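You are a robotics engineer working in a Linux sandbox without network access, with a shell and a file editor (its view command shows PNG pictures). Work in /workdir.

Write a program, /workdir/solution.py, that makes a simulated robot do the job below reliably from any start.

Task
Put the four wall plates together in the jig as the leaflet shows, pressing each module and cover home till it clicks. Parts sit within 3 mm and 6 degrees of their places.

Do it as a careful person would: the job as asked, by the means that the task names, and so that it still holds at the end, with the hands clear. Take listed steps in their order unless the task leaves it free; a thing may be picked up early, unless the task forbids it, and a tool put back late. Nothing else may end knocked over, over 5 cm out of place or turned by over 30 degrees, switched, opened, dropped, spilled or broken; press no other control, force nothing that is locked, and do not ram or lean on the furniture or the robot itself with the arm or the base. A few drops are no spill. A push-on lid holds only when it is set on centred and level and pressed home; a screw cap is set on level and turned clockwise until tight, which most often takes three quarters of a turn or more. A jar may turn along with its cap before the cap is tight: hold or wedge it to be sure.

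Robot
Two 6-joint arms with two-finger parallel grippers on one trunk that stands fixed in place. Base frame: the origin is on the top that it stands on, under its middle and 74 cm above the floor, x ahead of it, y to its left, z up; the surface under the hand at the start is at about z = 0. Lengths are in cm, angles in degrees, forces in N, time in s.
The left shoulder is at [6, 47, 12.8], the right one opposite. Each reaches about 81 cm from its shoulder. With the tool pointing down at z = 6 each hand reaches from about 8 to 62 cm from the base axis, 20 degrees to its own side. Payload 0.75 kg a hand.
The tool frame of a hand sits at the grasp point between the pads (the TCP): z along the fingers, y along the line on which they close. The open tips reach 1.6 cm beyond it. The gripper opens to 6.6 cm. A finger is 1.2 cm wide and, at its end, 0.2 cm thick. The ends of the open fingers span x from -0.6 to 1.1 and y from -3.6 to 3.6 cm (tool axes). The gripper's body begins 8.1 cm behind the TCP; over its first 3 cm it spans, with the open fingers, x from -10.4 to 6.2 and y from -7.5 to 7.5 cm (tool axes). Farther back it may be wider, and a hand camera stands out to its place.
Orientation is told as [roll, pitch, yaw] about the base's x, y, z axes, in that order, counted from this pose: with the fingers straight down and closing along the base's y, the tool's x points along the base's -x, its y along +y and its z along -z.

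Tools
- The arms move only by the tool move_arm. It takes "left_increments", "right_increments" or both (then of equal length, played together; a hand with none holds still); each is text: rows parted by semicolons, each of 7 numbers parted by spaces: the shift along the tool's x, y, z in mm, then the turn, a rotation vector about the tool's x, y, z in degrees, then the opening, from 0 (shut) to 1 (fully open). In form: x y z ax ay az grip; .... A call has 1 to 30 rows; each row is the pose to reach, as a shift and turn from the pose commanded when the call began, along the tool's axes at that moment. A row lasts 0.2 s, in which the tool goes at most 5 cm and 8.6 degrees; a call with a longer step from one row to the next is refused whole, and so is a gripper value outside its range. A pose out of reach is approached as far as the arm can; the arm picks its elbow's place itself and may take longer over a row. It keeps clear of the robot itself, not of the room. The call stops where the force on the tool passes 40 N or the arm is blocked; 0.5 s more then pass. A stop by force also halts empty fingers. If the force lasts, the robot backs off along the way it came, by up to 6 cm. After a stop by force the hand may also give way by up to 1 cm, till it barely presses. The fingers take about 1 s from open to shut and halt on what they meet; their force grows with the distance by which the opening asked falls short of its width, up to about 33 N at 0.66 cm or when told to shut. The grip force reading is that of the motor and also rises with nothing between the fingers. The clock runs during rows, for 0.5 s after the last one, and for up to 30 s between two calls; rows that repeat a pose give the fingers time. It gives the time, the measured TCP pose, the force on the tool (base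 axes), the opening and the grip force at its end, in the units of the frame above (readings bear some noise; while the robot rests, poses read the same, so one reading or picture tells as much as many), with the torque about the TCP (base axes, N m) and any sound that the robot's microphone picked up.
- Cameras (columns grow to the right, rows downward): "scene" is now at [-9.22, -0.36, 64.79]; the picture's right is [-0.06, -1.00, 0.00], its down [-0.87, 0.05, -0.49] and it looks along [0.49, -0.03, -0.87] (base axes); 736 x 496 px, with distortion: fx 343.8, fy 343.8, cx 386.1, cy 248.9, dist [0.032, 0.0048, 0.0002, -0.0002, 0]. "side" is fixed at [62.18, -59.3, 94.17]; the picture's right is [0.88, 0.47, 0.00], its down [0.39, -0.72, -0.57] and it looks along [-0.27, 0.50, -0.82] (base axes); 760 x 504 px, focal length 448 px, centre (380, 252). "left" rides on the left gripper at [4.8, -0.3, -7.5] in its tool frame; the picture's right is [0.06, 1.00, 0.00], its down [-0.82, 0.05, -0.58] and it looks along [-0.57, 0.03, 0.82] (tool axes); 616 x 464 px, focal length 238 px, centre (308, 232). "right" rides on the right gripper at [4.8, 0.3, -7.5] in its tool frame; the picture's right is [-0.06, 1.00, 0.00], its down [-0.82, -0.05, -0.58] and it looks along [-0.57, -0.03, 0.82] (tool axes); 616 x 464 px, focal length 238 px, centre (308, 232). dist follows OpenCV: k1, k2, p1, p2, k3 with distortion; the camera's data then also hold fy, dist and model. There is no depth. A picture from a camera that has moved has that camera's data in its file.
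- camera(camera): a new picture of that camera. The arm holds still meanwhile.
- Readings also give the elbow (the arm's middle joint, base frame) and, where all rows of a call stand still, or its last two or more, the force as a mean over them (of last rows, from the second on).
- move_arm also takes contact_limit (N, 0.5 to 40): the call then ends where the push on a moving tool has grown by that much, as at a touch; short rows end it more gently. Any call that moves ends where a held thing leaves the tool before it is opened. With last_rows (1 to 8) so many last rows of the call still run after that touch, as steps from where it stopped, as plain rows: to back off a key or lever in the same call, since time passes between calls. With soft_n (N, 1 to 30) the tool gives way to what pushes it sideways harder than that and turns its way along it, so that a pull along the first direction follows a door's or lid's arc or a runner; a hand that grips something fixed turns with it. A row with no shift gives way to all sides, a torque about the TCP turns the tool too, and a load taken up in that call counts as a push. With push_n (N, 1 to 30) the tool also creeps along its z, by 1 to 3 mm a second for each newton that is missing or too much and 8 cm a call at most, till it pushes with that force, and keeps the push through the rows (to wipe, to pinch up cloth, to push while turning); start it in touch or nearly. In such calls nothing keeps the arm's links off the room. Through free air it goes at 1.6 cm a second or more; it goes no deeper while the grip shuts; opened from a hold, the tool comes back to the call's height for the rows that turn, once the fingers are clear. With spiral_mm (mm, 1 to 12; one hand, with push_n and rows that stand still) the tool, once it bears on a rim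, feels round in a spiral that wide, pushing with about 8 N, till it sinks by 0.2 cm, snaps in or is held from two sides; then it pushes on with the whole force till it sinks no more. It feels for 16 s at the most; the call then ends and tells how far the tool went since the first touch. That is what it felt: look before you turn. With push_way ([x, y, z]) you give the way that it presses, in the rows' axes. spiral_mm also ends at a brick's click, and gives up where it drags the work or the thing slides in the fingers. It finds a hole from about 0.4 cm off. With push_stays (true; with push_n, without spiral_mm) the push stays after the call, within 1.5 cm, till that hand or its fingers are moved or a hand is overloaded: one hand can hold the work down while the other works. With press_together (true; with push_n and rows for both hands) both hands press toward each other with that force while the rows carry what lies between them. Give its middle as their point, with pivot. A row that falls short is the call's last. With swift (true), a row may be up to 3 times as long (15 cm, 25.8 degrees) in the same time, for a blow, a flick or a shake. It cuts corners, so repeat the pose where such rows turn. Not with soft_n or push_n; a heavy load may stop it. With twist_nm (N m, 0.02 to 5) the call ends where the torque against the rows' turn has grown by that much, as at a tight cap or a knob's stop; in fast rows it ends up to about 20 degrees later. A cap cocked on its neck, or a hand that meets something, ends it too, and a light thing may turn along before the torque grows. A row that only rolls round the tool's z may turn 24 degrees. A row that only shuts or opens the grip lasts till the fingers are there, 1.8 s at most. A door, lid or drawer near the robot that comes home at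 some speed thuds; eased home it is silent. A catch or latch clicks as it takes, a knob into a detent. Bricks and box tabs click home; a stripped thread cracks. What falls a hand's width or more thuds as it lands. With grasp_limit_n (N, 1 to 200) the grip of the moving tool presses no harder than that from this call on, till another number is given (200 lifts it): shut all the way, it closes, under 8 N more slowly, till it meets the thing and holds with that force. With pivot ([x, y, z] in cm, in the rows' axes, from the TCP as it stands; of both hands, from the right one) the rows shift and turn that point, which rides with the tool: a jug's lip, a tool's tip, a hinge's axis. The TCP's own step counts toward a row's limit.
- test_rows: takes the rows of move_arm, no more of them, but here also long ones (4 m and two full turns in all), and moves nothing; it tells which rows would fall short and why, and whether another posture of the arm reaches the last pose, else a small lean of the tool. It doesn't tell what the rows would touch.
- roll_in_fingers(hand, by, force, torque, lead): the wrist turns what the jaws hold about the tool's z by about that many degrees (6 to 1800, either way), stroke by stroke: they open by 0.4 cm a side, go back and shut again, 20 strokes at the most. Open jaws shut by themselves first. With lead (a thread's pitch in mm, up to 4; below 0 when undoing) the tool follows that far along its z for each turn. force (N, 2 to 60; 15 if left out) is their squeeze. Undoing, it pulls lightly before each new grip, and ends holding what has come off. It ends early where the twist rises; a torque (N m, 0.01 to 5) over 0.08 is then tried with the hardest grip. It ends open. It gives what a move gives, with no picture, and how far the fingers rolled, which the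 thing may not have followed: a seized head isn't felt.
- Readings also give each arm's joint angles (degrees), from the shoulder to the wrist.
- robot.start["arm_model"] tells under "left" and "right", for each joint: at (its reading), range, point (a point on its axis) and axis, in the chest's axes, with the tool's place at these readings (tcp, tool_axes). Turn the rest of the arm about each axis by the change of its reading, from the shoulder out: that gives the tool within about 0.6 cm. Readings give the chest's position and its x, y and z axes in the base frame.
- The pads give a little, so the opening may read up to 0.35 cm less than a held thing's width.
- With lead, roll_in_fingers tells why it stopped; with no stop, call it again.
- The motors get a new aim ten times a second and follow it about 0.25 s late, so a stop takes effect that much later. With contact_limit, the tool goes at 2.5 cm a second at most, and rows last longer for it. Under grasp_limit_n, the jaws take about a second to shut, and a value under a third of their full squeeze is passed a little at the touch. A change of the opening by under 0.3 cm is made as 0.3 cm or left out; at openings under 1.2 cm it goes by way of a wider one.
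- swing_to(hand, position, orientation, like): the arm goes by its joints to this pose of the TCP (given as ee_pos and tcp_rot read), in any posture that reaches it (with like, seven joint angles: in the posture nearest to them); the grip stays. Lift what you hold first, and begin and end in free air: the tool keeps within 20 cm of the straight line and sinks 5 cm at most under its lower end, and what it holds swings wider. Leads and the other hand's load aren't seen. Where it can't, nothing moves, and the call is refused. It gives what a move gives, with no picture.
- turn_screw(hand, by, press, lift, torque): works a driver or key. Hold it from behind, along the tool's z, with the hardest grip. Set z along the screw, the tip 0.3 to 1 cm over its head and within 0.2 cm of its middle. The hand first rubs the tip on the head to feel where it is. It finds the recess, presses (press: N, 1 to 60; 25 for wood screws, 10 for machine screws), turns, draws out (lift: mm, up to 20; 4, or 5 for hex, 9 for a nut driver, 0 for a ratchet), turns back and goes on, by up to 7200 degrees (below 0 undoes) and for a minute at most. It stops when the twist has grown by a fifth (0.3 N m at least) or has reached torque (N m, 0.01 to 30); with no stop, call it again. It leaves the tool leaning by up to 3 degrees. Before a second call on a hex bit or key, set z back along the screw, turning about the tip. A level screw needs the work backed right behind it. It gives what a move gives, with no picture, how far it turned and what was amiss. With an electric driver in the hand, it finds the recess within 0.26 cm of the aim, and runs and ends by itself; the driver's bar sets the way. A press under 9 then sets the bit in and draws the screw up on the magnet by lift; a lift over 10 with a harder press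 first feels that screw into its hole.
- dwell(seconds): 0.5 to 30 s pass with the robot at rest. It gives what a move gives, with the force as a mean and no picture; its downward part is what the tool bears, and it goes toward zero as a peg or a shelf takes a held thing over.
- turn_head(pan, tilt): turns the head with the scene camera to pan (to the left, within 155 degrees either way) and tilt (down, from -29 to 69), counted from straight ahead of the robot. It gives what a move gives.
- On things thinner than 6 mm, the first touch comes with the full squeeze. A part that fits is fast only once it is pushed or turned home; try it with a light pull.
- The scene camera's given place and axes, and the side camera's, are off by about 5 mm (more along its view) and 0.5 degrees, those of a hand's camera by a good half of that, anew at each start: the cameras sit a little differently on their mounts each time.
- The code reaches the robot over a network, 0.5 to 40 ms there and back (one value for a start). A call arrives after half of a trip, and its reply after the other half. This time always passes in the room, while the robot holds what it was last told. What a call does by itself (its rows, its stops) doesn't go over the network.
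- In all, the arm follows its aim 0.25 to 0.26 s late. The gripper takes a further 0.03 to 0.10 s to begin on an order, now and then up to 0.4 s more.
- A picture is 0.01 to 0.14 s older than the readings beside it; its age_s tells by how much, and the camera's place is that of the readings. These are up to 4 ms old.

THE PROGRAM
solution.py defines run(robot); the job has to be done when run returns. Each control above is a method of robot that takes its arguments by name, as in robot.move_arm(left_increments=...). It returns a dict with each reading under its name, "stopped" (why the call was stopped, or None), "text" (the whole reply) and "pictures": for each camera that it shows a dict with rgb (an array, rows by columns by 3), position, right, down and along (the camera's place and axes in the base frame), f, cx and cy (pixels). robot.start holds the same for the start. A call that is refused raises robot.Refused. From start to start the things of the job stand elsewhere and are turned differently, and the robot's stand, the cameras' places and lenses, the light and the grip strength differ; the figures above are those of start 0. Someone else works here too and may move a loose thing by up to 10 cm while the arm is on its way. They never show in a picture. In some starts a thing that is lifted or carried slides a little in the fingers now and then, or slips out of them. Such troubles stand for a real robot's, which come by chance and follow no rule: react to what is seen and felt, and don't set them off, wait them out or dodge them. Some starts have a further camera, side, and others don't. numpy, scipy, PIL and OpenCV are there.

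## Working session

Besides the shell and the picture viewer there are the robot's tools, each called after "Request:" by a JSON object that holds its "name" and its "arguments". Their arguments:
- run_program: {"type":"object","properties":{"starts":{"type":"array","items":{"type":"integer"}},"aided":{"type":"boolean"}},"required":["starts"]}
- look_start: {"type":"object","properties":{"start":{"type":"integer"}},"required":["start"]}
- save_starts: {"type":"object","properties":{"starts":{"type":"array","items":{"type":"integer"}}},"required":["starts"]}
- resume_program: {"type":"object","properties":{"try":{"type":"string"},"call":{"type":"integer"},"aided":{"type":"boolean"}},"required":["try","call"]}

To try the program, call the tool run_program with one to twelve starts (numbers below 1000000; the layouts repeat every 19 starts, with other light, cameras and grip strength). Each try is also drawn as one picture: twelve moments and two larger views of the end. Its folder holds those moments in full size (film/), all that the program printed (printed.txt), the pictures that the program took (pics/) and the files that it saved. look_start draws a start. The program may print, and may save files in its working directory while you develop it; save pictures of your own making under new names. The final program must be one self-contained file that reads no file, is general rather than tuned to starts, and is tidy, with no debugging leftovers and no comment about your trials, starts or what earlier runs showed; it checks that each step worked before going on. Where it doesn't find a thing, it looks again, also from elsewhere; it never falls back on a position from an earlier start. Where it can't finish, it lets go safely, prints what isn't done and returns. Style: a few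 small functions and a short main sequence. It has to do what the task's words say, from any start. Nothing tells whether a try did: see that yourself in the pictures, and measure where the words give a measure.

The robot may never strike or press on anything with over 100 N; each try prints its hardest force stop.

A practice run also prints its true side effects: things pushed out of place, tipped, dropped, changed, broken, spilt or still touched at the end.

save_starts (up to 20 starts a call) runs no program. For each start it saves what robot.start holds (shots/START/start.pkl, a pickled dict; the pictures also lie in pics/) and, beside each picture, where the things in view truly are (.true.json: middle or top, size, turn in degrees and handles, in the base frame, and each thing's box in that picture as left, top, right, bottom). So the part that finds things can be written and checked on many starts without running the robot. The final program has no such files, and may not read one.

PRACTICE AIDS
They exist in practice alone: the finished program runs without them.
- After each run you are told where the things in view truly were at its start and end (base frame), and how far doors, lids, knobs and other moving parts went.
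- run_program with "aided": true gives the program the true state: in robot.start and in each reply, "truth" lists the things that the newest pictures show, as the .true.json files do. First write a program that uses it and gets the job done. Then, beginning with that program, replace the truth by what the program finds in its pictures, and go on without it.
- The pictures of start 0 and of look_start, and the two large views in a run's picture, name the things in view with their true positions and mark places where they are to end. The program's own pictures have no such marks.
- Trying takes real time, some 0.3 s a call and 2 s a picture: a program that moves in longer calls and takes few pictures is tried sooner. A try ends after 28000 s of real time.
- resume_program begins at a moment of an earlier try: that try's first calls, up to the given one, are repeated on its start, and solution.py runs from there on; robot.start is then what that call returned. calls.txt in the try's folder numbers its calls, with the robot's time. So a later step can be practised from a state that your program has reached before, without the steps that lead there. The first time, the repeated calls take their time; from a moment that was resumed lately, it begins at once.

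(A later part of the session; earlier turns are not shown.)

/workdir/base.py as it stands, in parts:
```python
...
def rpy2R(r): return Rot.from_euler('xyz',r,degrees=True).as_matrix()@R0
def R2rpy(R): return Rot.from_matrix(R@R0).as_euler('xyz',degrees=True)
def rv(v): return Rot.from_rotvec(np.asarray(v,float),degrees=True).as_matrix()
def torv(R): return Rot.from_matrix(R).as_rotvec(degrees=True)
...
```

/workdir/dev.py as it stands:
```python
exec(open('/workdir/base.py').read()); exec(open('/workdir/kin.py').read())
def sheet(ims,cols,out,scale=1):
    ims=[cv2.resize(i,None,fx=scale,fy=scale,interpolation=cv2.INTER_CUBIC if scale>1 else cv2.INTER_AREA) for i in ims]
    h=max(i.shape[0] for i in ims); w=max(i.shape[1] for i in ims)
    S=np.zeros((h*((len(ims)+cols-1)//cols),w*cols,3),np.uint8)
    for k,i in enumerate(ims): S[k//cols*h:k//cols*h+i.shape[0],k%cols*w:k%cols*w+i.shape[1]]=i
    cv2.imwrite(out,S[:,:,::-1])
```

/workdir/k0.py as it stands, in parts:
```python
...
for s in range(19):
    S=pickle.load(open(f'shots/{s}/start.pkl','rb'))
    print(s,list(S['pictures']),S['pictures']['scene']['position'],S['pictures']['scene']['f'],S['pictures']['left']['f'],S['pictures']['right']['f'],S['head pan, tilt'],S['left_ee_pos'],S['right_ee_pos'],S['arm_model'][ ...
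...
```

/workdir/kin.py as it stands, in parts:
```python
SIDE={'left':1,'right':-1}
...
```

View /workdir/tmp/a.png

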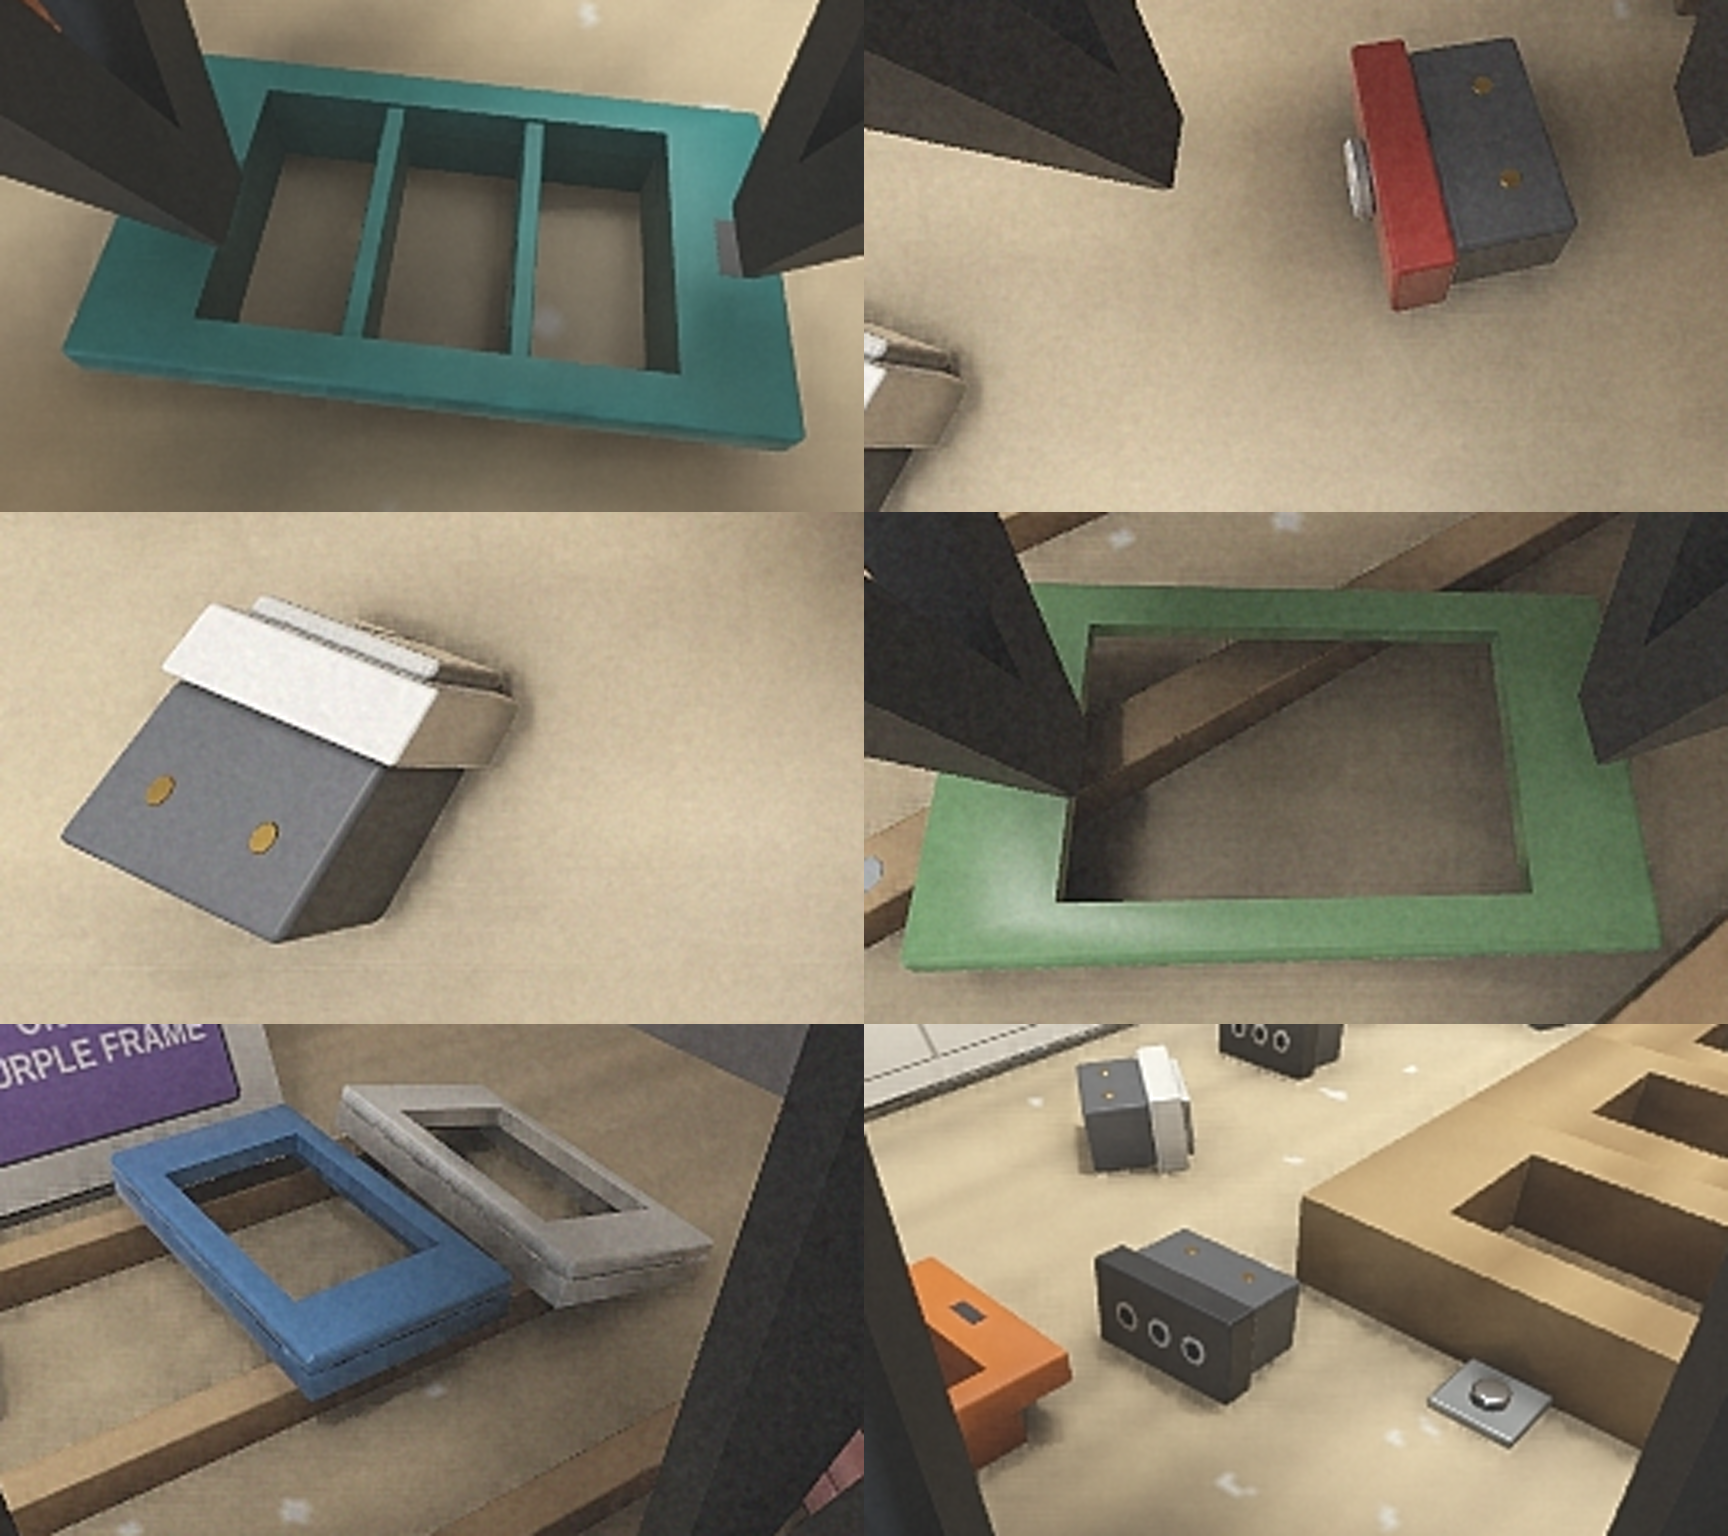

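```bash
cd /workdir; python3 - <<'E'
from dev import *
st,log=pickle.load(open('runs/003_start0/log.pkl','rb'))
V=[];last=None
for n,k,r in log:
    if n=='camera':
        c=k['camera']; V.append(dict(cam=c,pic=r['pictures'][c],read=last,truth=r['truth']))
    else: last=r
pickle.dump(V,open('tmp/v3.pkl','wb'))
st,log=pickle.load(open('runs/002_start0/log.pkl','rb'))
W=[]
for n,k,r in log:
    if n=='camera':
        c=k['camera']; W.append(dict(cam=c,pic=r['pictures'][c],read=last,truth=r['truth']))
    else: last=r
pickle.dump(W,open('tmp/v2.pkl','wb'))
for i,v in enumerate(V):
    h=v['cam']
    if h in SIDE and (i<10 or 23<i<33):
        R=rpy2R(v['read'][h+'_tcp_rot']); p=np.array(v['read'][h+'_ee_pos']); P=v['pic']
        print(i,h,v['read'][h+'_width'],R.T@(P['position']-p),np.round(R.T@P['right'],4).tolist(),np.round(R.T@P['along'],4).tolist())
def g(i): return (255*(V[i]['pic']['rgb']/255.)**.6).astype(np.uint8)
sheet([g(2),g(4),g(6),g(7)],2,'tmp/a.png',1.4)
E
```

```text
1 left 6.6 [ 4.7  -0.3  -7.51] [0.0611, 0.9982, -0.0003] [-0.5744, 0.0354, 0.8178]
2 left 6.6 [ 4.7  -0.28 -7.55] [0.0603, 0.9983, 0.0005] [-0.5738, 0.0342, 0.8183]
3 left 5.3 [ 4.68 -0.3  -7.54] [0.0611, 0.9981, -0.0005] [-0.5735, 0.0355, 0.8185]
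4 left 4.0 [ 4.69 -0.29 -7.55] [0.0617, 0.9981, 0.0009] [-0.5738, 0.0346, 0.8183]
5 left 2.6 [ 4.69 -0.28 -7.58] [0.0609, 0.9981, 0.0004] [-0.5739, 0.0348, 0.8182]
6 left 1.3 [ 4.71 -0.3  -7.57] [0.0616, 0.998, -0.0004] [-0.5747, 0.0358, 0.8176]
7 left 0.0 [ 4.71 -0.28 -7.55] [0.0619, 0.9981, 0.0008] [-0.5743, 0.0349, 0.8179]
8 left 6.54 [ 4.7  -0.29 -7.55] [0.0608, 0.9981, -0.0006] [-0.5738, 0.0354, 0.8182]
9 left 6.54 [ 4.71 -0.3  -7.55] [0.0618, 0.9981, 0.0007] [-0.5747, 0.035, 0.8177]
24 right 6.6 [ 4.83  0.37 -7.62] [-0.058, 0.9984, 0.0013] [-0.5741, -0.0344, 0.8181]
25 right 6.6 [ 4.87  0.38 -7.59] [-0.0586, 0.9983, 0.0008] [-0.5747, -0.0344, 0.8176]
26 right 5.3 [ 4.87  0.33 -7.6 ] [-0.0587, 0.9983, -0.0001] [-0.5743, -0.0338, 0.8179]
27 right 4.0 [ 4.86  0.36 -7.61] [-0.0586, 0.9983, 0.0003] [-0.5739, -0.0339, 0.8183]
28 right 2.6 [ 4.85  0.35 -7.62] [-0.0587, 0.9982, 0.0009] [-0.5737, -0.0345, 0.8183]
29 right 1.3 [ 4.86  0.36 -7.62] [-0.0591, 0.9982, 0.0006] [-0.5745, -0.0346, 0.8178]
30 right 0.0 [ 4.85  0.35 -7.6 ] [-0.0583, 0.9983, 0.0004] [-0.5744, -0.0339, 0.8179]
31 right 6.6 [ 4.85  0.35 -7.59] [-0.059, 0.9982, -0.0002] [-0.5737, -0.0336, 0.8184]
32 right 6.6 [ 4.83  0.36 -7.62] [-0.0597, 0.9982, 0.0002] [-0.5737, -0.0345, 0.8183]
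```

View /workdir/tmp/a.png

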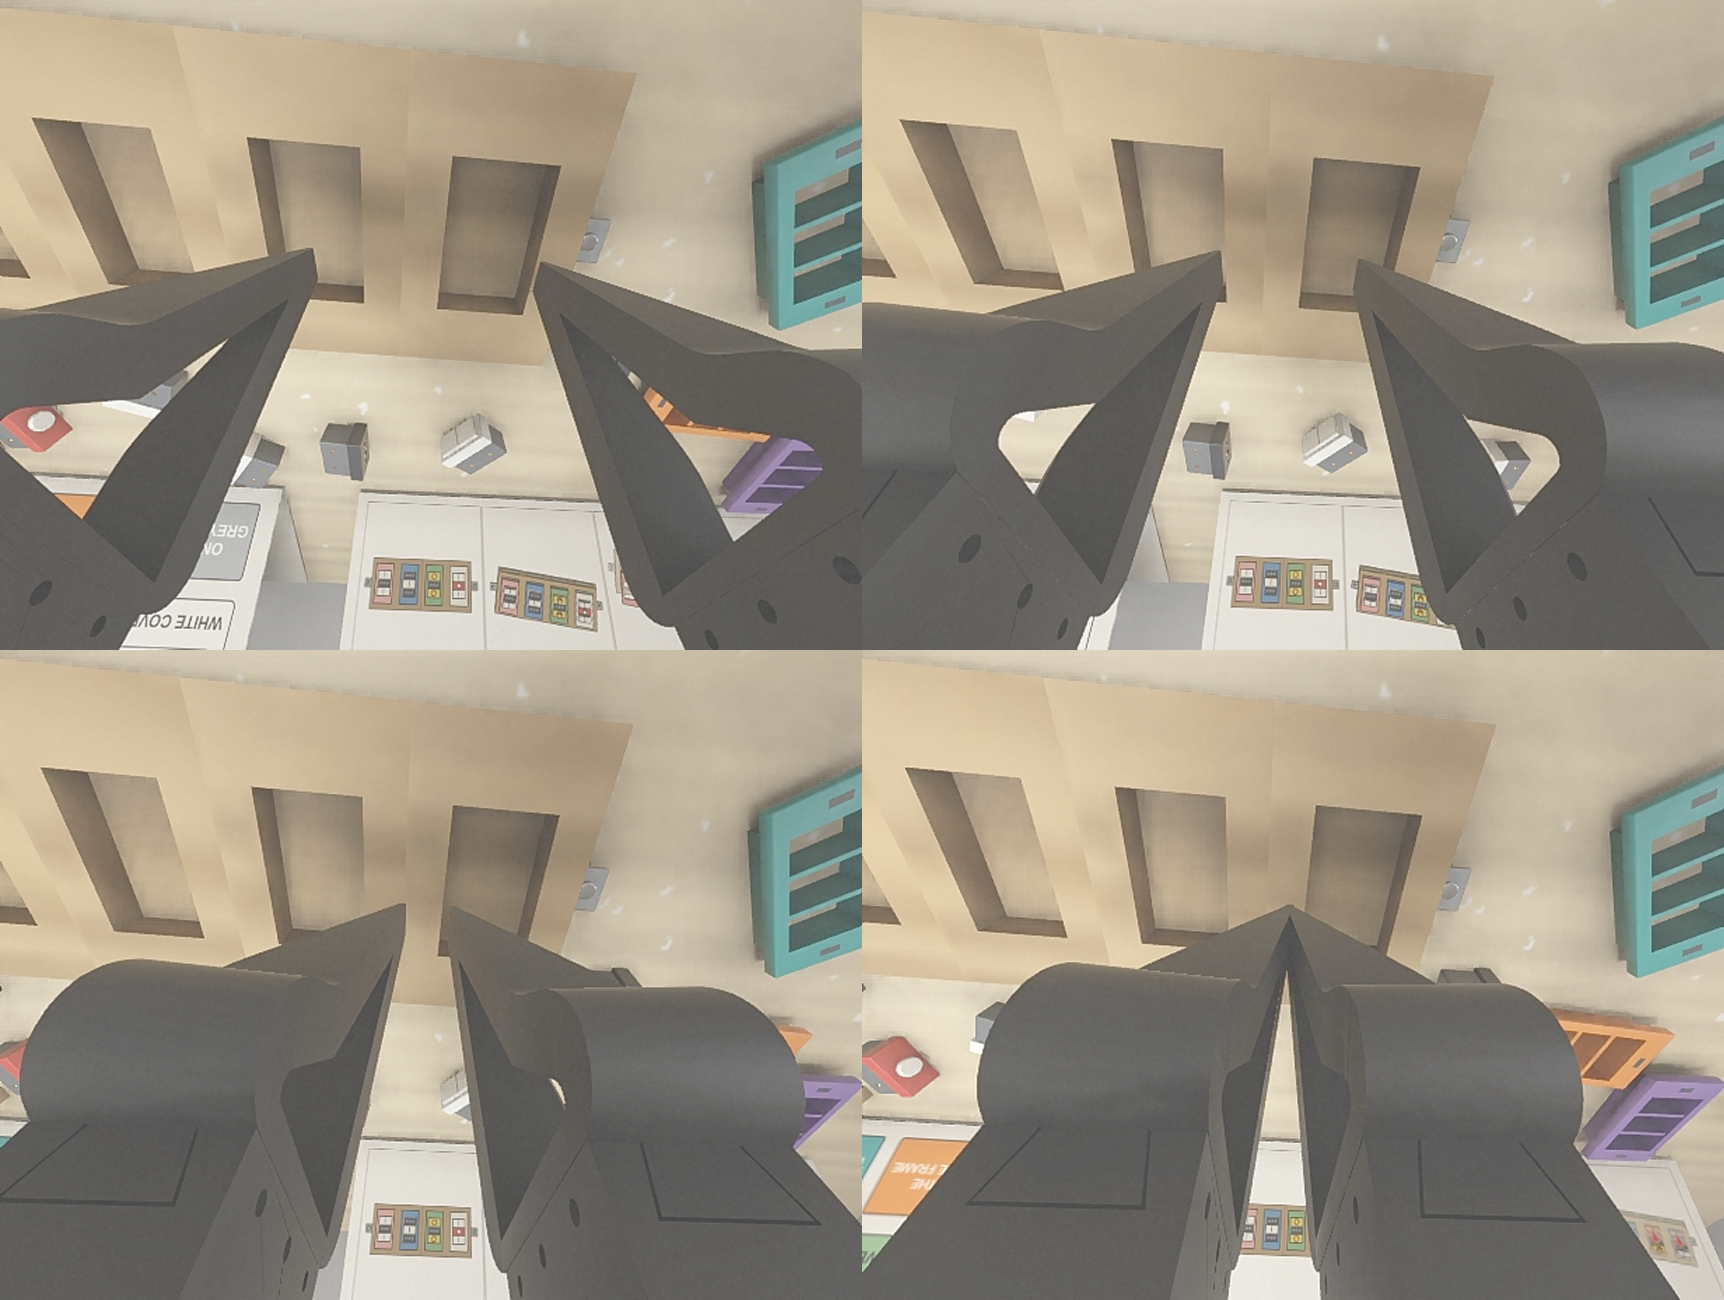

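```bash
cd /workdir; cat > vis0.py <<'E'
from dev import *
from scipy.optimize import least_squares
def T_(p,R):
    T=np.eye(4); T[:3,:3]=R; T[:3,3]=p; return T
def inv(T): return T_(-T[:3,:3].T@T[:3,3],T[:3,:3].T)
def ap(T,P): return P@T[:3,:3].T+T[:3,3]
def dT(x): return T_(x[:3],rv(x[3:6]))
def camT(P): 
    R=np.array([P['right'],P['down'],P['along']]).T; u,_,v=np.linalg.svd(R); return T_(P['position'],u@v)
def proj(P,X):
    z=np.maximum(X[...,2],.3); x=X[...,0]/z; y=X[...,1]/z
    if 'dist' in P:
        k=P['dist']; r=x*x+y*y; f=1+k[0]*r+k[1]*r*r+k[4]*r**3
        x,y=x*f+2*k[2]*x*y+k[3]*(r+2*x*x),y*f+k[2]*(r+2*y*y)+2*k[3]*x*y
    return np.stack([P['f']*x+P['cx']-.5,P.get('fy',P['f'])*y+P['cy']-.5],-1)
def samp(img,uv):
    sh=uv.shape[:-1]; m=uv.reshape(sh[0],-1,2).astype(np.float32)
    return cv2.remap(img,m,None,cv2.INTER_LINEAR,borderMode=cv2.BORDER_REPLICATE).reshape(*sh,-1)
def prep(P): return cv2.GaussianBlur(P['rgb'].astype(np.float32),(0,0),.7)
def edges(img,uv,n,R,thr=.025):
    s=np.arange(-R-1,R+1.01,.5); t=np.stack([-n[:,1],n[:,0]],1)
    pr=sum(samp(img,uv[:,None]+s[None,:,None]*n[:,None]+k*t[:,None]) for k in(-1.5,0,1.5))/3
    g=np.linalg.norm(pr[:,2:]-pr[:,:-2],axis=2)/(pr.mean((1,2))[:,None]+40); s=s[1:-1]
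    pk=(g[:,1:-1]>=g[:,:-2])&(g[:,1:-1]>g[:,2:])
    sc=np.where(pk,g[:,1:-1]*np.exp(-.5*(s[1:-1]/R)**2*2),0); i=sc.argmax(1)+1; k=np.arange(len(uv))
    a,b,c=g[k,i-1],g[k,i],g[k,i+1]; off=s[i]+.5*np.clip(.5*(a-c)/np.minimum(a-2*b+c,-1e-9),-1,1)
    return off,np.where(sc.max(1)>0,b,0)
def segpts(S,N):
    f=np.concatenate([(np.arange(n)+.5)/n for n in N]); i=np.repeat(np.arange(len(N)),N)
    d=S[i,1]-S[i,0]
    return S[i,0]+f[:,None]*d,d/np.linalg.norm(d,axis=1)[:,None]
def hidden(X,eye,B,eps=.02):
    d=eye-X; d=np.where(abs(d)<1e-9,1e-9,d)
    a=(B[None,:,0]+eps-X[:,None])/d[:,None]; b=(B[None,:,1]-eps-X[:,None])/d[:,None]
    lo=np.minimum(a,b).max(2); hi=np.maximum(a,b).min(2)
    return ((lo<hi)&(hi>0)&(lo<1)).any(1)
def normals(P,T,X,D):
    uv=proj(P,ap(T,X)); t=proj(P,ap(T,X+.05*D))-uv; t/=np.linalg.norm(t,axis=1)[:,None]+1e-9
    return uv,np.stack([t[:,1],-t[:,0]],1)
def draw(P,uvs,scale=2,flip=True,box=None,gamma=.75):
    im=cv2.resize((255*(P['rgb']/255.)**gamma).astype(np.uint8),None,fx=scale,fy=scale,interpolation=cv2.INTER_CUBIC)
    for uv,col in uvs:
        for u in uv:
            if abs(u).max()<3000: cv2.circle(im,tuple(np.round(((u+.5)*scale-.5)*4).astype(int)),4,col,-1,cv2.LINE_AA,2)
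    if box is not None: im=im[int(box[1]*scale):int(box[3]*scale),int(box[0]*scale):int(box[2]*scale)]
    return im[::-1,::-1] if flip else im
def mount(h):
    s=SIDE[h]; r=np.array([.0605*s,.9982,0]); a=np.array([-.574,.0347*s,.8181]); a/=np.linalg.norm(a); r-=a*(r@a); r/=np.linalg.norm(r)
    return T_([4.8,-.3*s,-7.55],np.array([r,np.cross(a,r),a]).T)
E
cat > fing.py <<'E'
from vis0 import *
V=pickle.load(open('tmp/v3.pkl','rb'))
obs=[(0 if v['cam']=='left' else 1,v['cam'],v['read'][v['cam']+'_width'],v['pic']) for i,v in enumerate(V) if i in(2,3,4,5,25,26,27,28)]
for s in range(1,19):
    S=pickle.load(open(f'shots/{s}/start.pkl','rb'))
    for k,h in enumerate(SIDE): obs.append((2*s+k,h,6.6,S['pictures'][h]))
def model(g,w):
    T1=[g[0],g[1],1.6];T2=[g[2],g[1],1.6];T3=[g[0],g[3],1.6];B2=[g[4],g[5],-4.];B3=[g[6],g[7],-2.]
    S=np.array([[T1,T2],[T2,B2],[T3,B3],[T1,T3]],float)+[0,w/2,0]
    return np.concatenate([S,S*[1,-1,1]])
N=[8,25,25,3]*2
g=np.array([.5,0,-.5,.25,-2.4,.4,1.7,1.6]); x=np.zeros((38,6))
for it,R in enumerate([16,12,8,5,3,3]):
    M=[]
    for k,h,w,P in obs:
        X,D=segpts(model(g,w),N); T=inv(mount(h)@dT(x[k])); uv,n=normals(P,T,X,D)
        img=np.log(prep(P).mean(2,keepdims=True)+5); img=(np.clip(img,0,np.log(85))*100).astype(np.float32)
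        off,st=edges(img,uv,n,R); M.append((uv+off[:,None]*n,n,st>.02))
    def res(p):
        g=p[:8]; x=p[8:].reshape(-1,6); out=[(x/[.2,.2,.2,.3,.3,.3]).ravel()*.5]
        for (k,h,w,P),(m,n,ok) in zip(obs,M):
            X,D=segpts(model(g,w),N); out.append((((proj(P,ap(inv(mount(h)@dT(x[k])),X))-m)*n).sum(1)*ok))
        return np.concatenate(out)
    r=least_squares(res,np.r_[g,x.ravel()],loss='soft_l1',f_scale=.5,max_nfev=8); g=r.x[:8]; x=r.x[8:].reshape(-1,6)
    print(g,np.median(abs(r.fun[228:])))
print(x.mean(0),x.std(0)); print(x[:6])
ims=[]
for k,h,w,P in [obs[0],obs[3],obs[6],obs[20]]:
    X,D=segpts(model(g,w),N); ims.append(draw(P,[(proj(P,ap(inv(mount(h)@dT(x[k])),X)),(255,0,0))],3,False,(170,150,450,330)))
sheet(ims,2,'tmp/a.png')
E
time python3 fing.py
```

```text
[ 0.72  0.06 -0.25  0.26 -2.31  0.63  1.54  1.57] 0.6294262229778159
[ 0.76  0.03 -0.16  0.2  -2.24  0.61  1.55  1.61] 0.2572892801020597
[ 0.77  0.03 -0.16  0.17 -2.2   0.59  1.55  1.64] 0.18500386585020057
[ 0.78  0.02 -0.15  0.16 -2.22  0.6   1.51  1.8 ] 0.12719288482609534
[ 0.81  0.   -0.12  0.14 -2.27  0.62  1.52  1.84] 0.1077687089649961
[ 0.81  0.01 -0.12  0.14 -2.26  0.62  1.52  1.83] 0.10061879355577702
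[ 0.02 -0.02  0.06  0.    0.03  0.03] [0.17 0.15 0.23 0.14 0.27 0.2 ]
[[ 0.14 -0.01  0.13 -0.1   0.07 -0.04]
 [ 0.07  0.08  0.13 -0.09 -0.55  0.17]
 [-0.03  0.    0.09 -0.19  0.21  0.07]
 [-0.3  -0.19 -0.48 -0.07 -0.34 -0.05]
 [-0.2  -0.04  0.06 -0.19  0.15  0.41]
 [-0.12  0.03 -0.21 -0.09 -0.04  0.02]]
real	0m49.964s
user	0m54.627s
sys	0m0.626s
```

View /workdir/tmp/a.png

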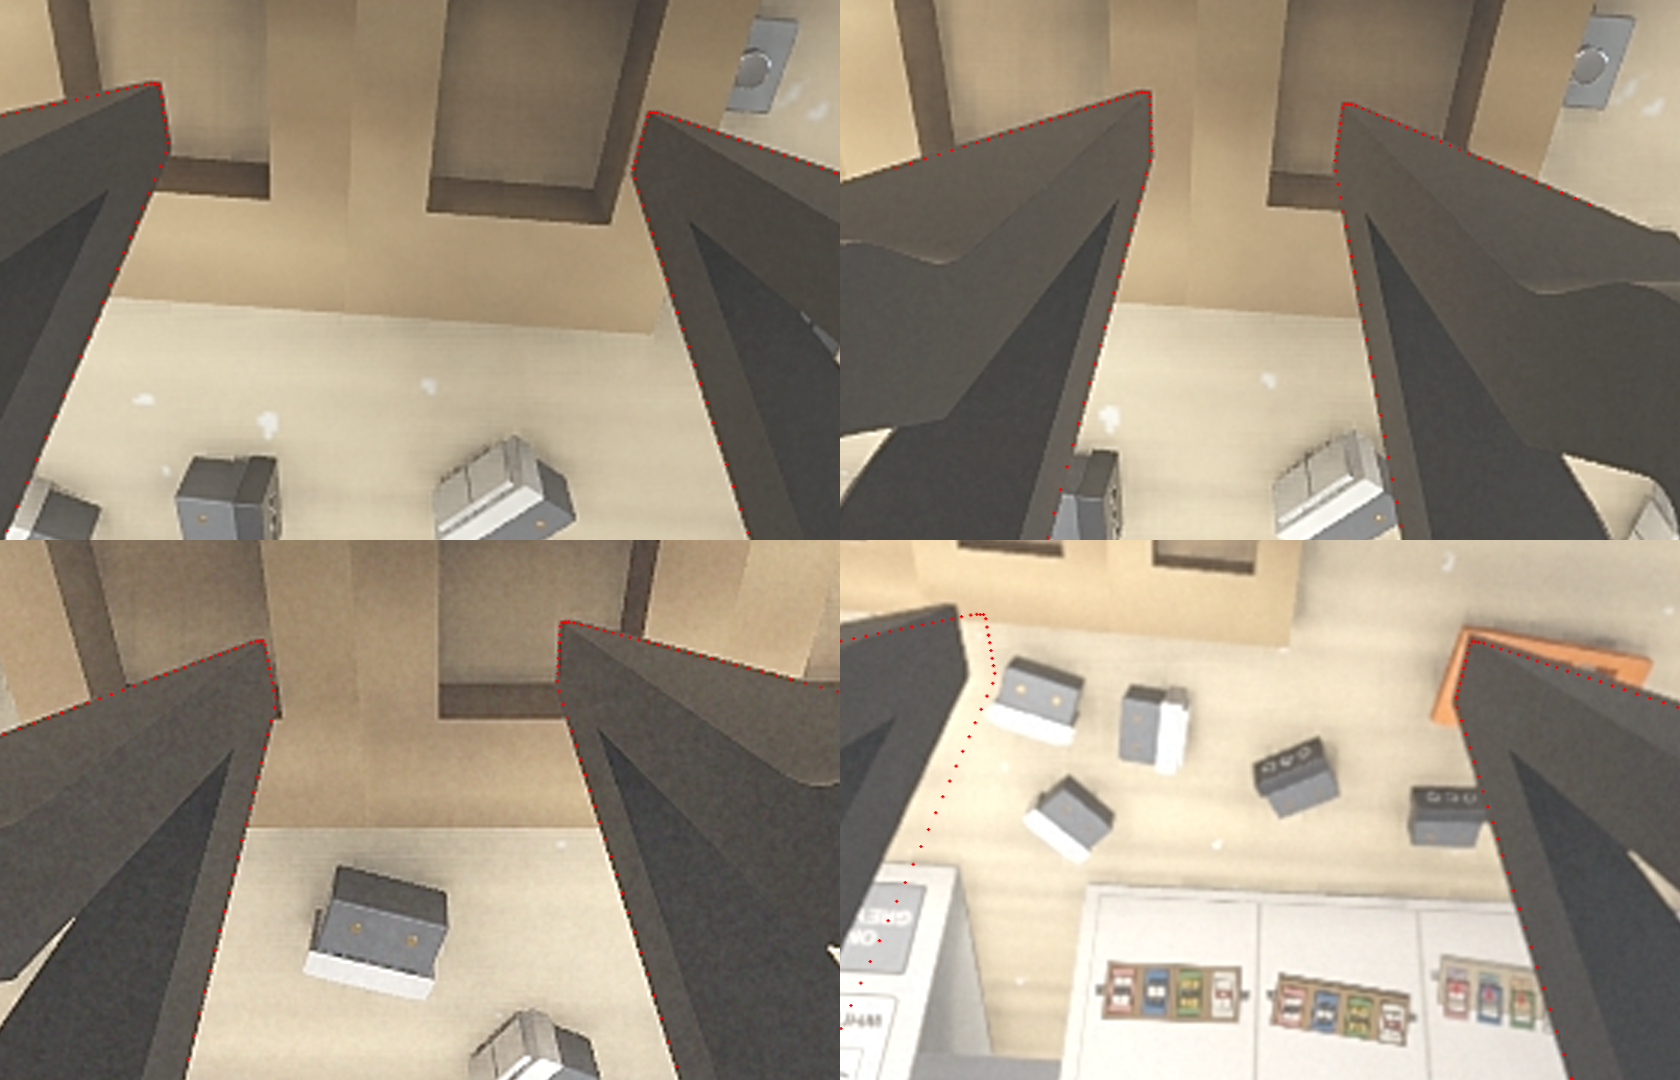

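```bash
cd /workdir; cat >> vis0.py <<'E'
def rect(w,l,z,cx=0,cy=0):
    c=np.array([[cx+a*w/2,cy+b*l/2,z] for a,b in((-1,-1),(1,-1),(1,1),(-1,1))]); return [[c[i],c[(i+1)%4]] for i in range(4)]
def posts(w,l,z0,z1,cx=0,cy=0): return [[[cx+a*w/2,cy+b*l/2,z0],[cx+a*w/2,cy+b*l/2,z1]] for a in(-1,1) for b in(-1,1)]
def box(w,l,z0,z1,cx=0,cy=0): return [[cx-w/2,cy-l/2,z0],[cx+w/2,cy+l/2,z1]]
def ring(w,l,wi,li,z0,z1,cx=0,cy=0):
    return [box((w-wi)/2,l,z0,z1,cx+s*(w+wi)/4,cy) for s in(-1,1)]+[box(w,(l-li)/2,z0,z1,cx,cy+s*(l+li)/4) for s in(-1,1)]
FING=np.array([[.81,0,1.6],[-.12,0,1.6],[.81,.15,1.6],[-2.26,.62,-4],[1.52,1.83,-2],[-2.9,.8,-5.7],[2.3,1.2,-5.2],[2.3,2.9,-5.2],[-2.9,2.9,-5.7]])
def fingermask(P,Tm,w,grow=4):
    m=np.zeros(P['rgb'].shape[:2],np.uint8)
    for s in(1,-1):
        uv=proj(P,ap(inv(Tm),(FING+[0,w/2,0])*[1,s,1]))
        cv2.fillConvexPoly(m,cv2.convexHull(np.round(uv).astype(np.int32)),1)
    return cv2.dilate(m,np.ones((2*grow+1,)*2,np.uint8))==0
def edgemaps(img,blur):
    gx=cv2.Sobel(img,-1,1,0)/8; gy=cv2.Sobel(img,-1,0,1)/8; k=(img.mean(2)+40)**2
    a,b,c=(gx*gx).sum(2)/k,(gx*gy).sum(2)/k,(gy*gy).sum(2)/k; tr=a+c; s=tr/(tr+.03**2)/(tr+1e-9)
    out=[]
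    for t in np.arange(8)*np.pi/8:
        e=np.maximum(((a-c)*np.cos(2*t)+2*b*np.sin(2*t))*s,0)**2
        out.append(cv2.GaussianBlur(cv2.dilate(e,np.ones((blur,blur),np.uint8)),(0,0),blur/2.5))
    return np.array(out)
def inside(free,uv):
    i=np.round(uv).astype(int); H,W=free.shape; ok=(i[:,0]>2)&(i[:,0]<W-3)&(i[:,1]>2)&(i[:,1]<H-3)
    return ok&free[np.clip(i[:,1],0,H-1),np.clip(i[:,0],0,W-1)]
def coarse(P,E,free,T,X,D,rng=36,rolls=np.arange(-6,7,1.5)):
    "T: model to camera. returns T turned about the camera"
    best=(-1,); H,W=free.shape; sh=np.stack(np.meshgrid(*[np.arange(-rng,rng+1,2)]*2),-1).reshape(-1,2)
    for ry in (-5,0,5):
      for rx in(-5,0,5):
        s=sh[(abs(sh)<=12).all(1)]
        for r in rolls:
            T1=T_([0,0,0],rv([rx,ry,r]))@T; uv,n=normals(P,T1,X,D); ok=inside(free,uv)&(ap(T1,X)[:,2]>1); uv,n=uv[ok],n[ok]
            b=np.round(np.arctan2(n[:,1],n[:,0])/np.pi*8).astype(int)%8; i=np.round(uv).astype(int)[None]+s[:,None]
            sc=E[b[None],np.clip(i[...,1],0,H-1),np.clip(i[...,0],0,W-1)].sum(1)/(len(uv)+20); k=sc.argmax()
            if sc[k]>best[0]: best=(sc[k],T1,s[k])
    _,T1,s=best
    return T_([0,0,0],rv(np.degrees([-s[1],s[0],0])/P['f']/1.15))@T1,best[0]
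def jacpose(P,T,X,n):
    u0=proj(P,ap(T,X)); return np.stack([((proj(P,ap(T@dT(e*1e-3),X))-u0)*n).sum(1)*1e3 for e in np.eye(6)],1)
def refine(P,img,free,T,X,D,B,Rs=(8,6,4,3,2,2),sig=(1,1,1,8,8,8)):
    for R in Rs:
        uv,n=normals(P,T,X,D); ok=inside(free,uv)&~hidden(X,inv(T)[:3,3],B)&(ap(T,X)[:,2]>1)
        off,st=edges(img,uv[ok],n[ok],R); J=jacpose(P,T,X[ok],n[ok]); x=np.zeros(6); w0=np.clip(st/.06,0,1)*(st>.02)
        for i in range(5):
            w=w0/(1+((off-J@x)/(R/4))**2); x=np.linalg.solve(J.T@(J*w[:,None])+np.diag(1/np.array(sig)**2),J.T@(w*off))
        T=T@dT(x)
    return T,(ok,uv[ok]+off[:,None]*n[ok],n[ok],w0,off-J@x)
E
cat > jig.py <<'E'
from vis0 import *
V=pickle.load(open('tmp/v3.pkl','rb'))
cal={'left':[0.14,-0.01,0.13,-0.1,0.07,-0.04],'right':[0.07,0.08,0.13,-0.09,-0.55,0.17]}
def model(g):
    w,l,pw,pl,pitch=g[:5]; H=g[5]
    S=rect(w,l,0); B=[]
    for k in(-1.5,-.5,.5,1.5): S+=rect(pw,pl,0,0,k*pitch); B+=ring(w,pitch,pw,pl,-H,0,0,k*pitch)
    S+=posts(w,l,-H,0)
    return np.array(S,float),np.array(B)
g=np.array([13.4,33.6,7.3,4.7,8.4,2.4]); 
S,B=model(g); N=np.maximum(2,(np.linalg.norm(S[:,1]-S[:,0],axis=1)/.5).astype(int))
idx=[i for i in list(range(1,3))+list(range(9,46)) if i not in range(26,31)]
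Tj=T_([30.5,0,2.4],np.eye(3)); Ts={}
for i in idx:
    v=V[i]; h=v['cam']; P=v['pic']; v['img']=prep(P); v['Tm']=mount(h)@dT(np.array(cal[h])); v['free']=fingermask(P,v['Tm'],v['read'][h+'_width'])
    v['Tt']=T_(v['read'][h+'_ee_pos'],rpy2R(v['read'][h+'_tcp_rot']))
for rnd in range(5):
    S,B=model(g); X,D=segpts(S,N); M={}
    for i in idx:
        v=V[i]; P=v['pic']
        if rnd in(0,2):
            T=inv(v['Tt']@v['Tm'])@Tj; vis=~hidden(X,inv(T)[:3,3],B)
            Ts[i],sc=coarse(P,edgemaps(v['img'],5),v['free'],T,X[vis],D[vis])
        Ts[i],M[i]=refine(P,v['img'],v['free'],Ts[i],X,D,B,(12,10,8,6,4,3) if rnd<3 else (3,2))
    good=[i for i in idx if np.median(abs(M[i][4]))<(1.5 if rnd<2 else .4)]
    def res(p):
        gg=np.r_[p[:4],g[4],p[4]]; X,_=segpts(model(gg)[0],N); out=[]
        for k,i in enumerate(good):
            ok,m,n,w,_=M[i]; out.append(((proj(V[i]['pic'],ap(Ts[i]@dT(p[5+6*k:11+6*k]),X[ok]))-m)*n).sum(1)*w)
        return np.concatenate(out+[[p[4]-2.4]])
    r=least_squares(res,np.r_[g[:4],g[5],np.zeros(6*len(good))],loss='cauchy',f_scale=.5,max_nfev=6); g=np.r_[r.x[:4],g[4],r.x[4]]
    for k,i in enumerate(good): Ts[i]=Ts[i]@dT(r.x[5+6*k:11+6*k])
    print(g,len(good),np.median(abs(r.fun)))
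for i in idx:
    v=V[i]; Tt=Tj@inv(Ts[i])@inv(v['Tm']); print(i,v['cam'],i in good,M[i][0].sum(),'%.2f'%np.median(abs(M[i][4])),v['Tt'][:3,3],R2rpy(v['Tt'][:3,:3]),Tt[:3,3]-v['Tt'][:3,3],torv(Tt[:3,:3]@v['Tt'][:3,:3].T))
pickle.dump([(V[i]['cam'],V[i]['read'],inv(Ts[i])@inv(V[i]['Tm'])) for i in good],open('tmp/jigposes.pkl','wb'))
sheet([draw(V[i]['pic'],[(proj(V[i]['pic'],ap(Ts[i],X[M[i][0]])),(255,0,0))],1.3) for i in(9,10,15,21)],2,'tmp/a.png')
E
time python3 jig.py
```

```text
[13.96 33.61  7.32  4.53  8.4   2.65] 34 0.28678526687154826
[13.92 33.6   7.31  4.56  8.4   2.65] 34 0.22058471759832152
[13.83 33.61  7.25  4.59  8.4   2.33] 26 0.09799603704916944
[13.84 33.61  7.26  4.59  8.4   2.4 ] 27 0.07679281251207255
[13.84 33.61  7.26  4.59  8.4   2.39] 27 0.07601838862100439
1 left True 199 0.08 [29.71  8.65  9.23] [ 1.1  0.8 -0.3] [0.17 1.38 0.05] [-2.77  2.45  1.61]
2 left True 210 0.09 [29.74  8.33 10.12] [ 2.1  1.1 -0.3] [0.19 1.26 0.01] [-2.83  2.53  1.47]
9 left True 305 0.08 [26.97  4.31 19.08] [ 1.2  0.7 -0.3] [ 0.21  1.38 -0.22] [-2.66  2.72  0.51]
10 left True 139 0.09 [29.64 12.02  5.88] [ 1.6  1.1 -0. ] [0.25 1.14 0.18] [-2.8   2.21  2.08]
11 left True 177 0.07 [29.45  4.43  6.2 ] [ 1.2  0.7 -0.3] [0.25 1.48 0.06] [-2.7   2.54  1.64]
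12 left False 183 0.53 [29.78 -2.59  6.  ] [ 1.3  0.7 -0.3] [0.32 0.98 0.19] [4.39 3.12 1.9 ]
13 left True 258 0.06 [29.77 14.05 10.94] [ -0.1   1.7 -59.8] [ 0.18  1.04 -0.03] [-2.61  2.42  1.87]
14 left True 277 0.05 [29.9  12.55 11.32] [  -1.2    0.5 -119.2] [0.14 1.19 0.01] [-2.31  2.11  1.88]
15 left True 237 0.05 [33.5   8.15 13.18] [  -1.6   -0.4 -160. ] [ 0.09  1.33 -0.02] [-2.5   1.9   1.37]
16 left False 249 0.66 [30.09 12.18 10.7 ] [  0.    2.  -60.3] [-0.23  0.25 -0.14] [ 2.88 -0.08  4.52]
17 left True 186 0.05 [27.99  6.45 11.22] [ 1.3 -0.5 49.8] [0.21 1.35 0.03] [-2.93  2.34  1.06]
18 left True 158 0.07 [28.01  6.38 11.22] [ 0.6 -1.1 89.7] [0.16 1.31 0.02] [-2.7   2.1   1.14]
19 left True 226 0.12 [27.65  8.2  13.21] [ 1.4 25.7  0.8] [0.38 1.16 0.24] [-3.22  2.16  1.87]
20 left True 167 0.06 [27.85 12.3   8.89] [  1.7 -23.7  -0.6] [ 0.06  1.53 -0.33] [-2.06  3.16  1.78]
21 left True 276 0.09 [29.77 20.09 11.18] [ -0.5 -29.  -69.6] [0.73 1.25 0.32] [-2.32  1.17  2.52]
22 left True 331 0.14 [29.79 20.04  9.72] [  0.6 -54.3 -61.3] [1.08 0.17 0.08] [-0.2   1.    2.78]
23 left True 240 0.08 [29.75 20.46 11.4 ] [ -0.2   0.9 -60. ] [ 0.18  1.   -0.07] [-3.13  1.96  1.89]
24 right True 205 0.09 [29.75 -8.57  9.24] [-1.1  0.6  0.1] [ 0.54  1.36 -0.05] [0.74 1.09 2.92]
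25 right True 210 0.08 [29.82 -8.58  9.98] [-2.2  1.5  0.1] [ 0.52  1.54 -0.08] [0.82 1.05 2.93]
31 right False 249 0.72 [29.79 -8.38 10.43] [-1.7  1.1  0.1] [1.06 0.95 0.44] [4.99 3.62 2.24]
32 right True 304 0.12 [26.97 -4.33 18.98] [-1.1  0.6  0.2] [ 0.58  1.4  -0.22] [0.81 0.95 3.05]
33 right True 122 0.14 [ 29.85 -12.01   5.95] [-1.3  0.9 -0.2] [0.5  1.64 0.01] [0.83 1.03 2.83]
34 right True 141 0.05 [29.74 -4.67  6.03] [-1.1  0.7  0.1] [0.53 1.41 0.02] [0.78 1.01 2.96]
35 right True 143 0.09 [29.85  2.42  5.98] [-1.3  0.7  0.1] [0.51 1.27 0.04] [0.8  1.07 3.05]
36 right False 317 0.59 [ 29.7  -14.01  10.89] [ 0.2  1.6 59.6] [ 0.92  0.83 -0.02] [6.16 2.99 5.8 ]
37 right False 284 0.48 [ 29.85 -12.53  11.28] [  1.1   0.7 119.3] [0.1  0.59 0.1 ] [ 6.17 -1.58 -0.66]
38 right True 245 0.18 [33.52 -8.22 13.14] [  1.4  -0.3 159.8] [ 0.3   1.47 -0.17] [0.38 0.43 2.5 ]
39 right False 304 0.47 [ 30.1  -12.22  10.82] [ 0.1  1.9 60.4] [0.86 0.72 0.14] [6.5  3.14 6.41]
40 right True 199 0.06 [27.98 -6.46 11.14] [ -1.2  -0.4 -49.7] [ 0.54  1.42 -0.05] [0.88 0.86 3.2 ]
41 right True 191 0.07 [27.86 -6.44 11.17] [ -0.7  -1.3 -89.7] [ 0.55  1.49 -0.05] [0.89 0.71 3.28]
42 right True 210 0.13 [27.64 -8.25 13.22] [-1.4 25.5 -0.9] [ 0.57  1.6  -0.03] [2.13 0.92 2.44]
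43 right True 158 0.07 [ 27.94 -12.17   8.88] [ -1.6 -23.7   0.4] [ 0.58  1.54 -0.11] [-0.56  1.45  2.55]
44 right False 309 0.42 [ 29.88 -19.97  11.32] [  0.5 -28.9  69.8] [ 0.94 -0.33 -0.23] [1.07 0.31 2.98]
45 right True 302 0.06 [ 29.85 -19.99   9.82] [ -1.  -54.3  61.5] [0.67 1.71 0.  ] [-1.48 -1.88  2.12]
real	0m19.116s
user	0m23.759s
sys	0m0.655s
```

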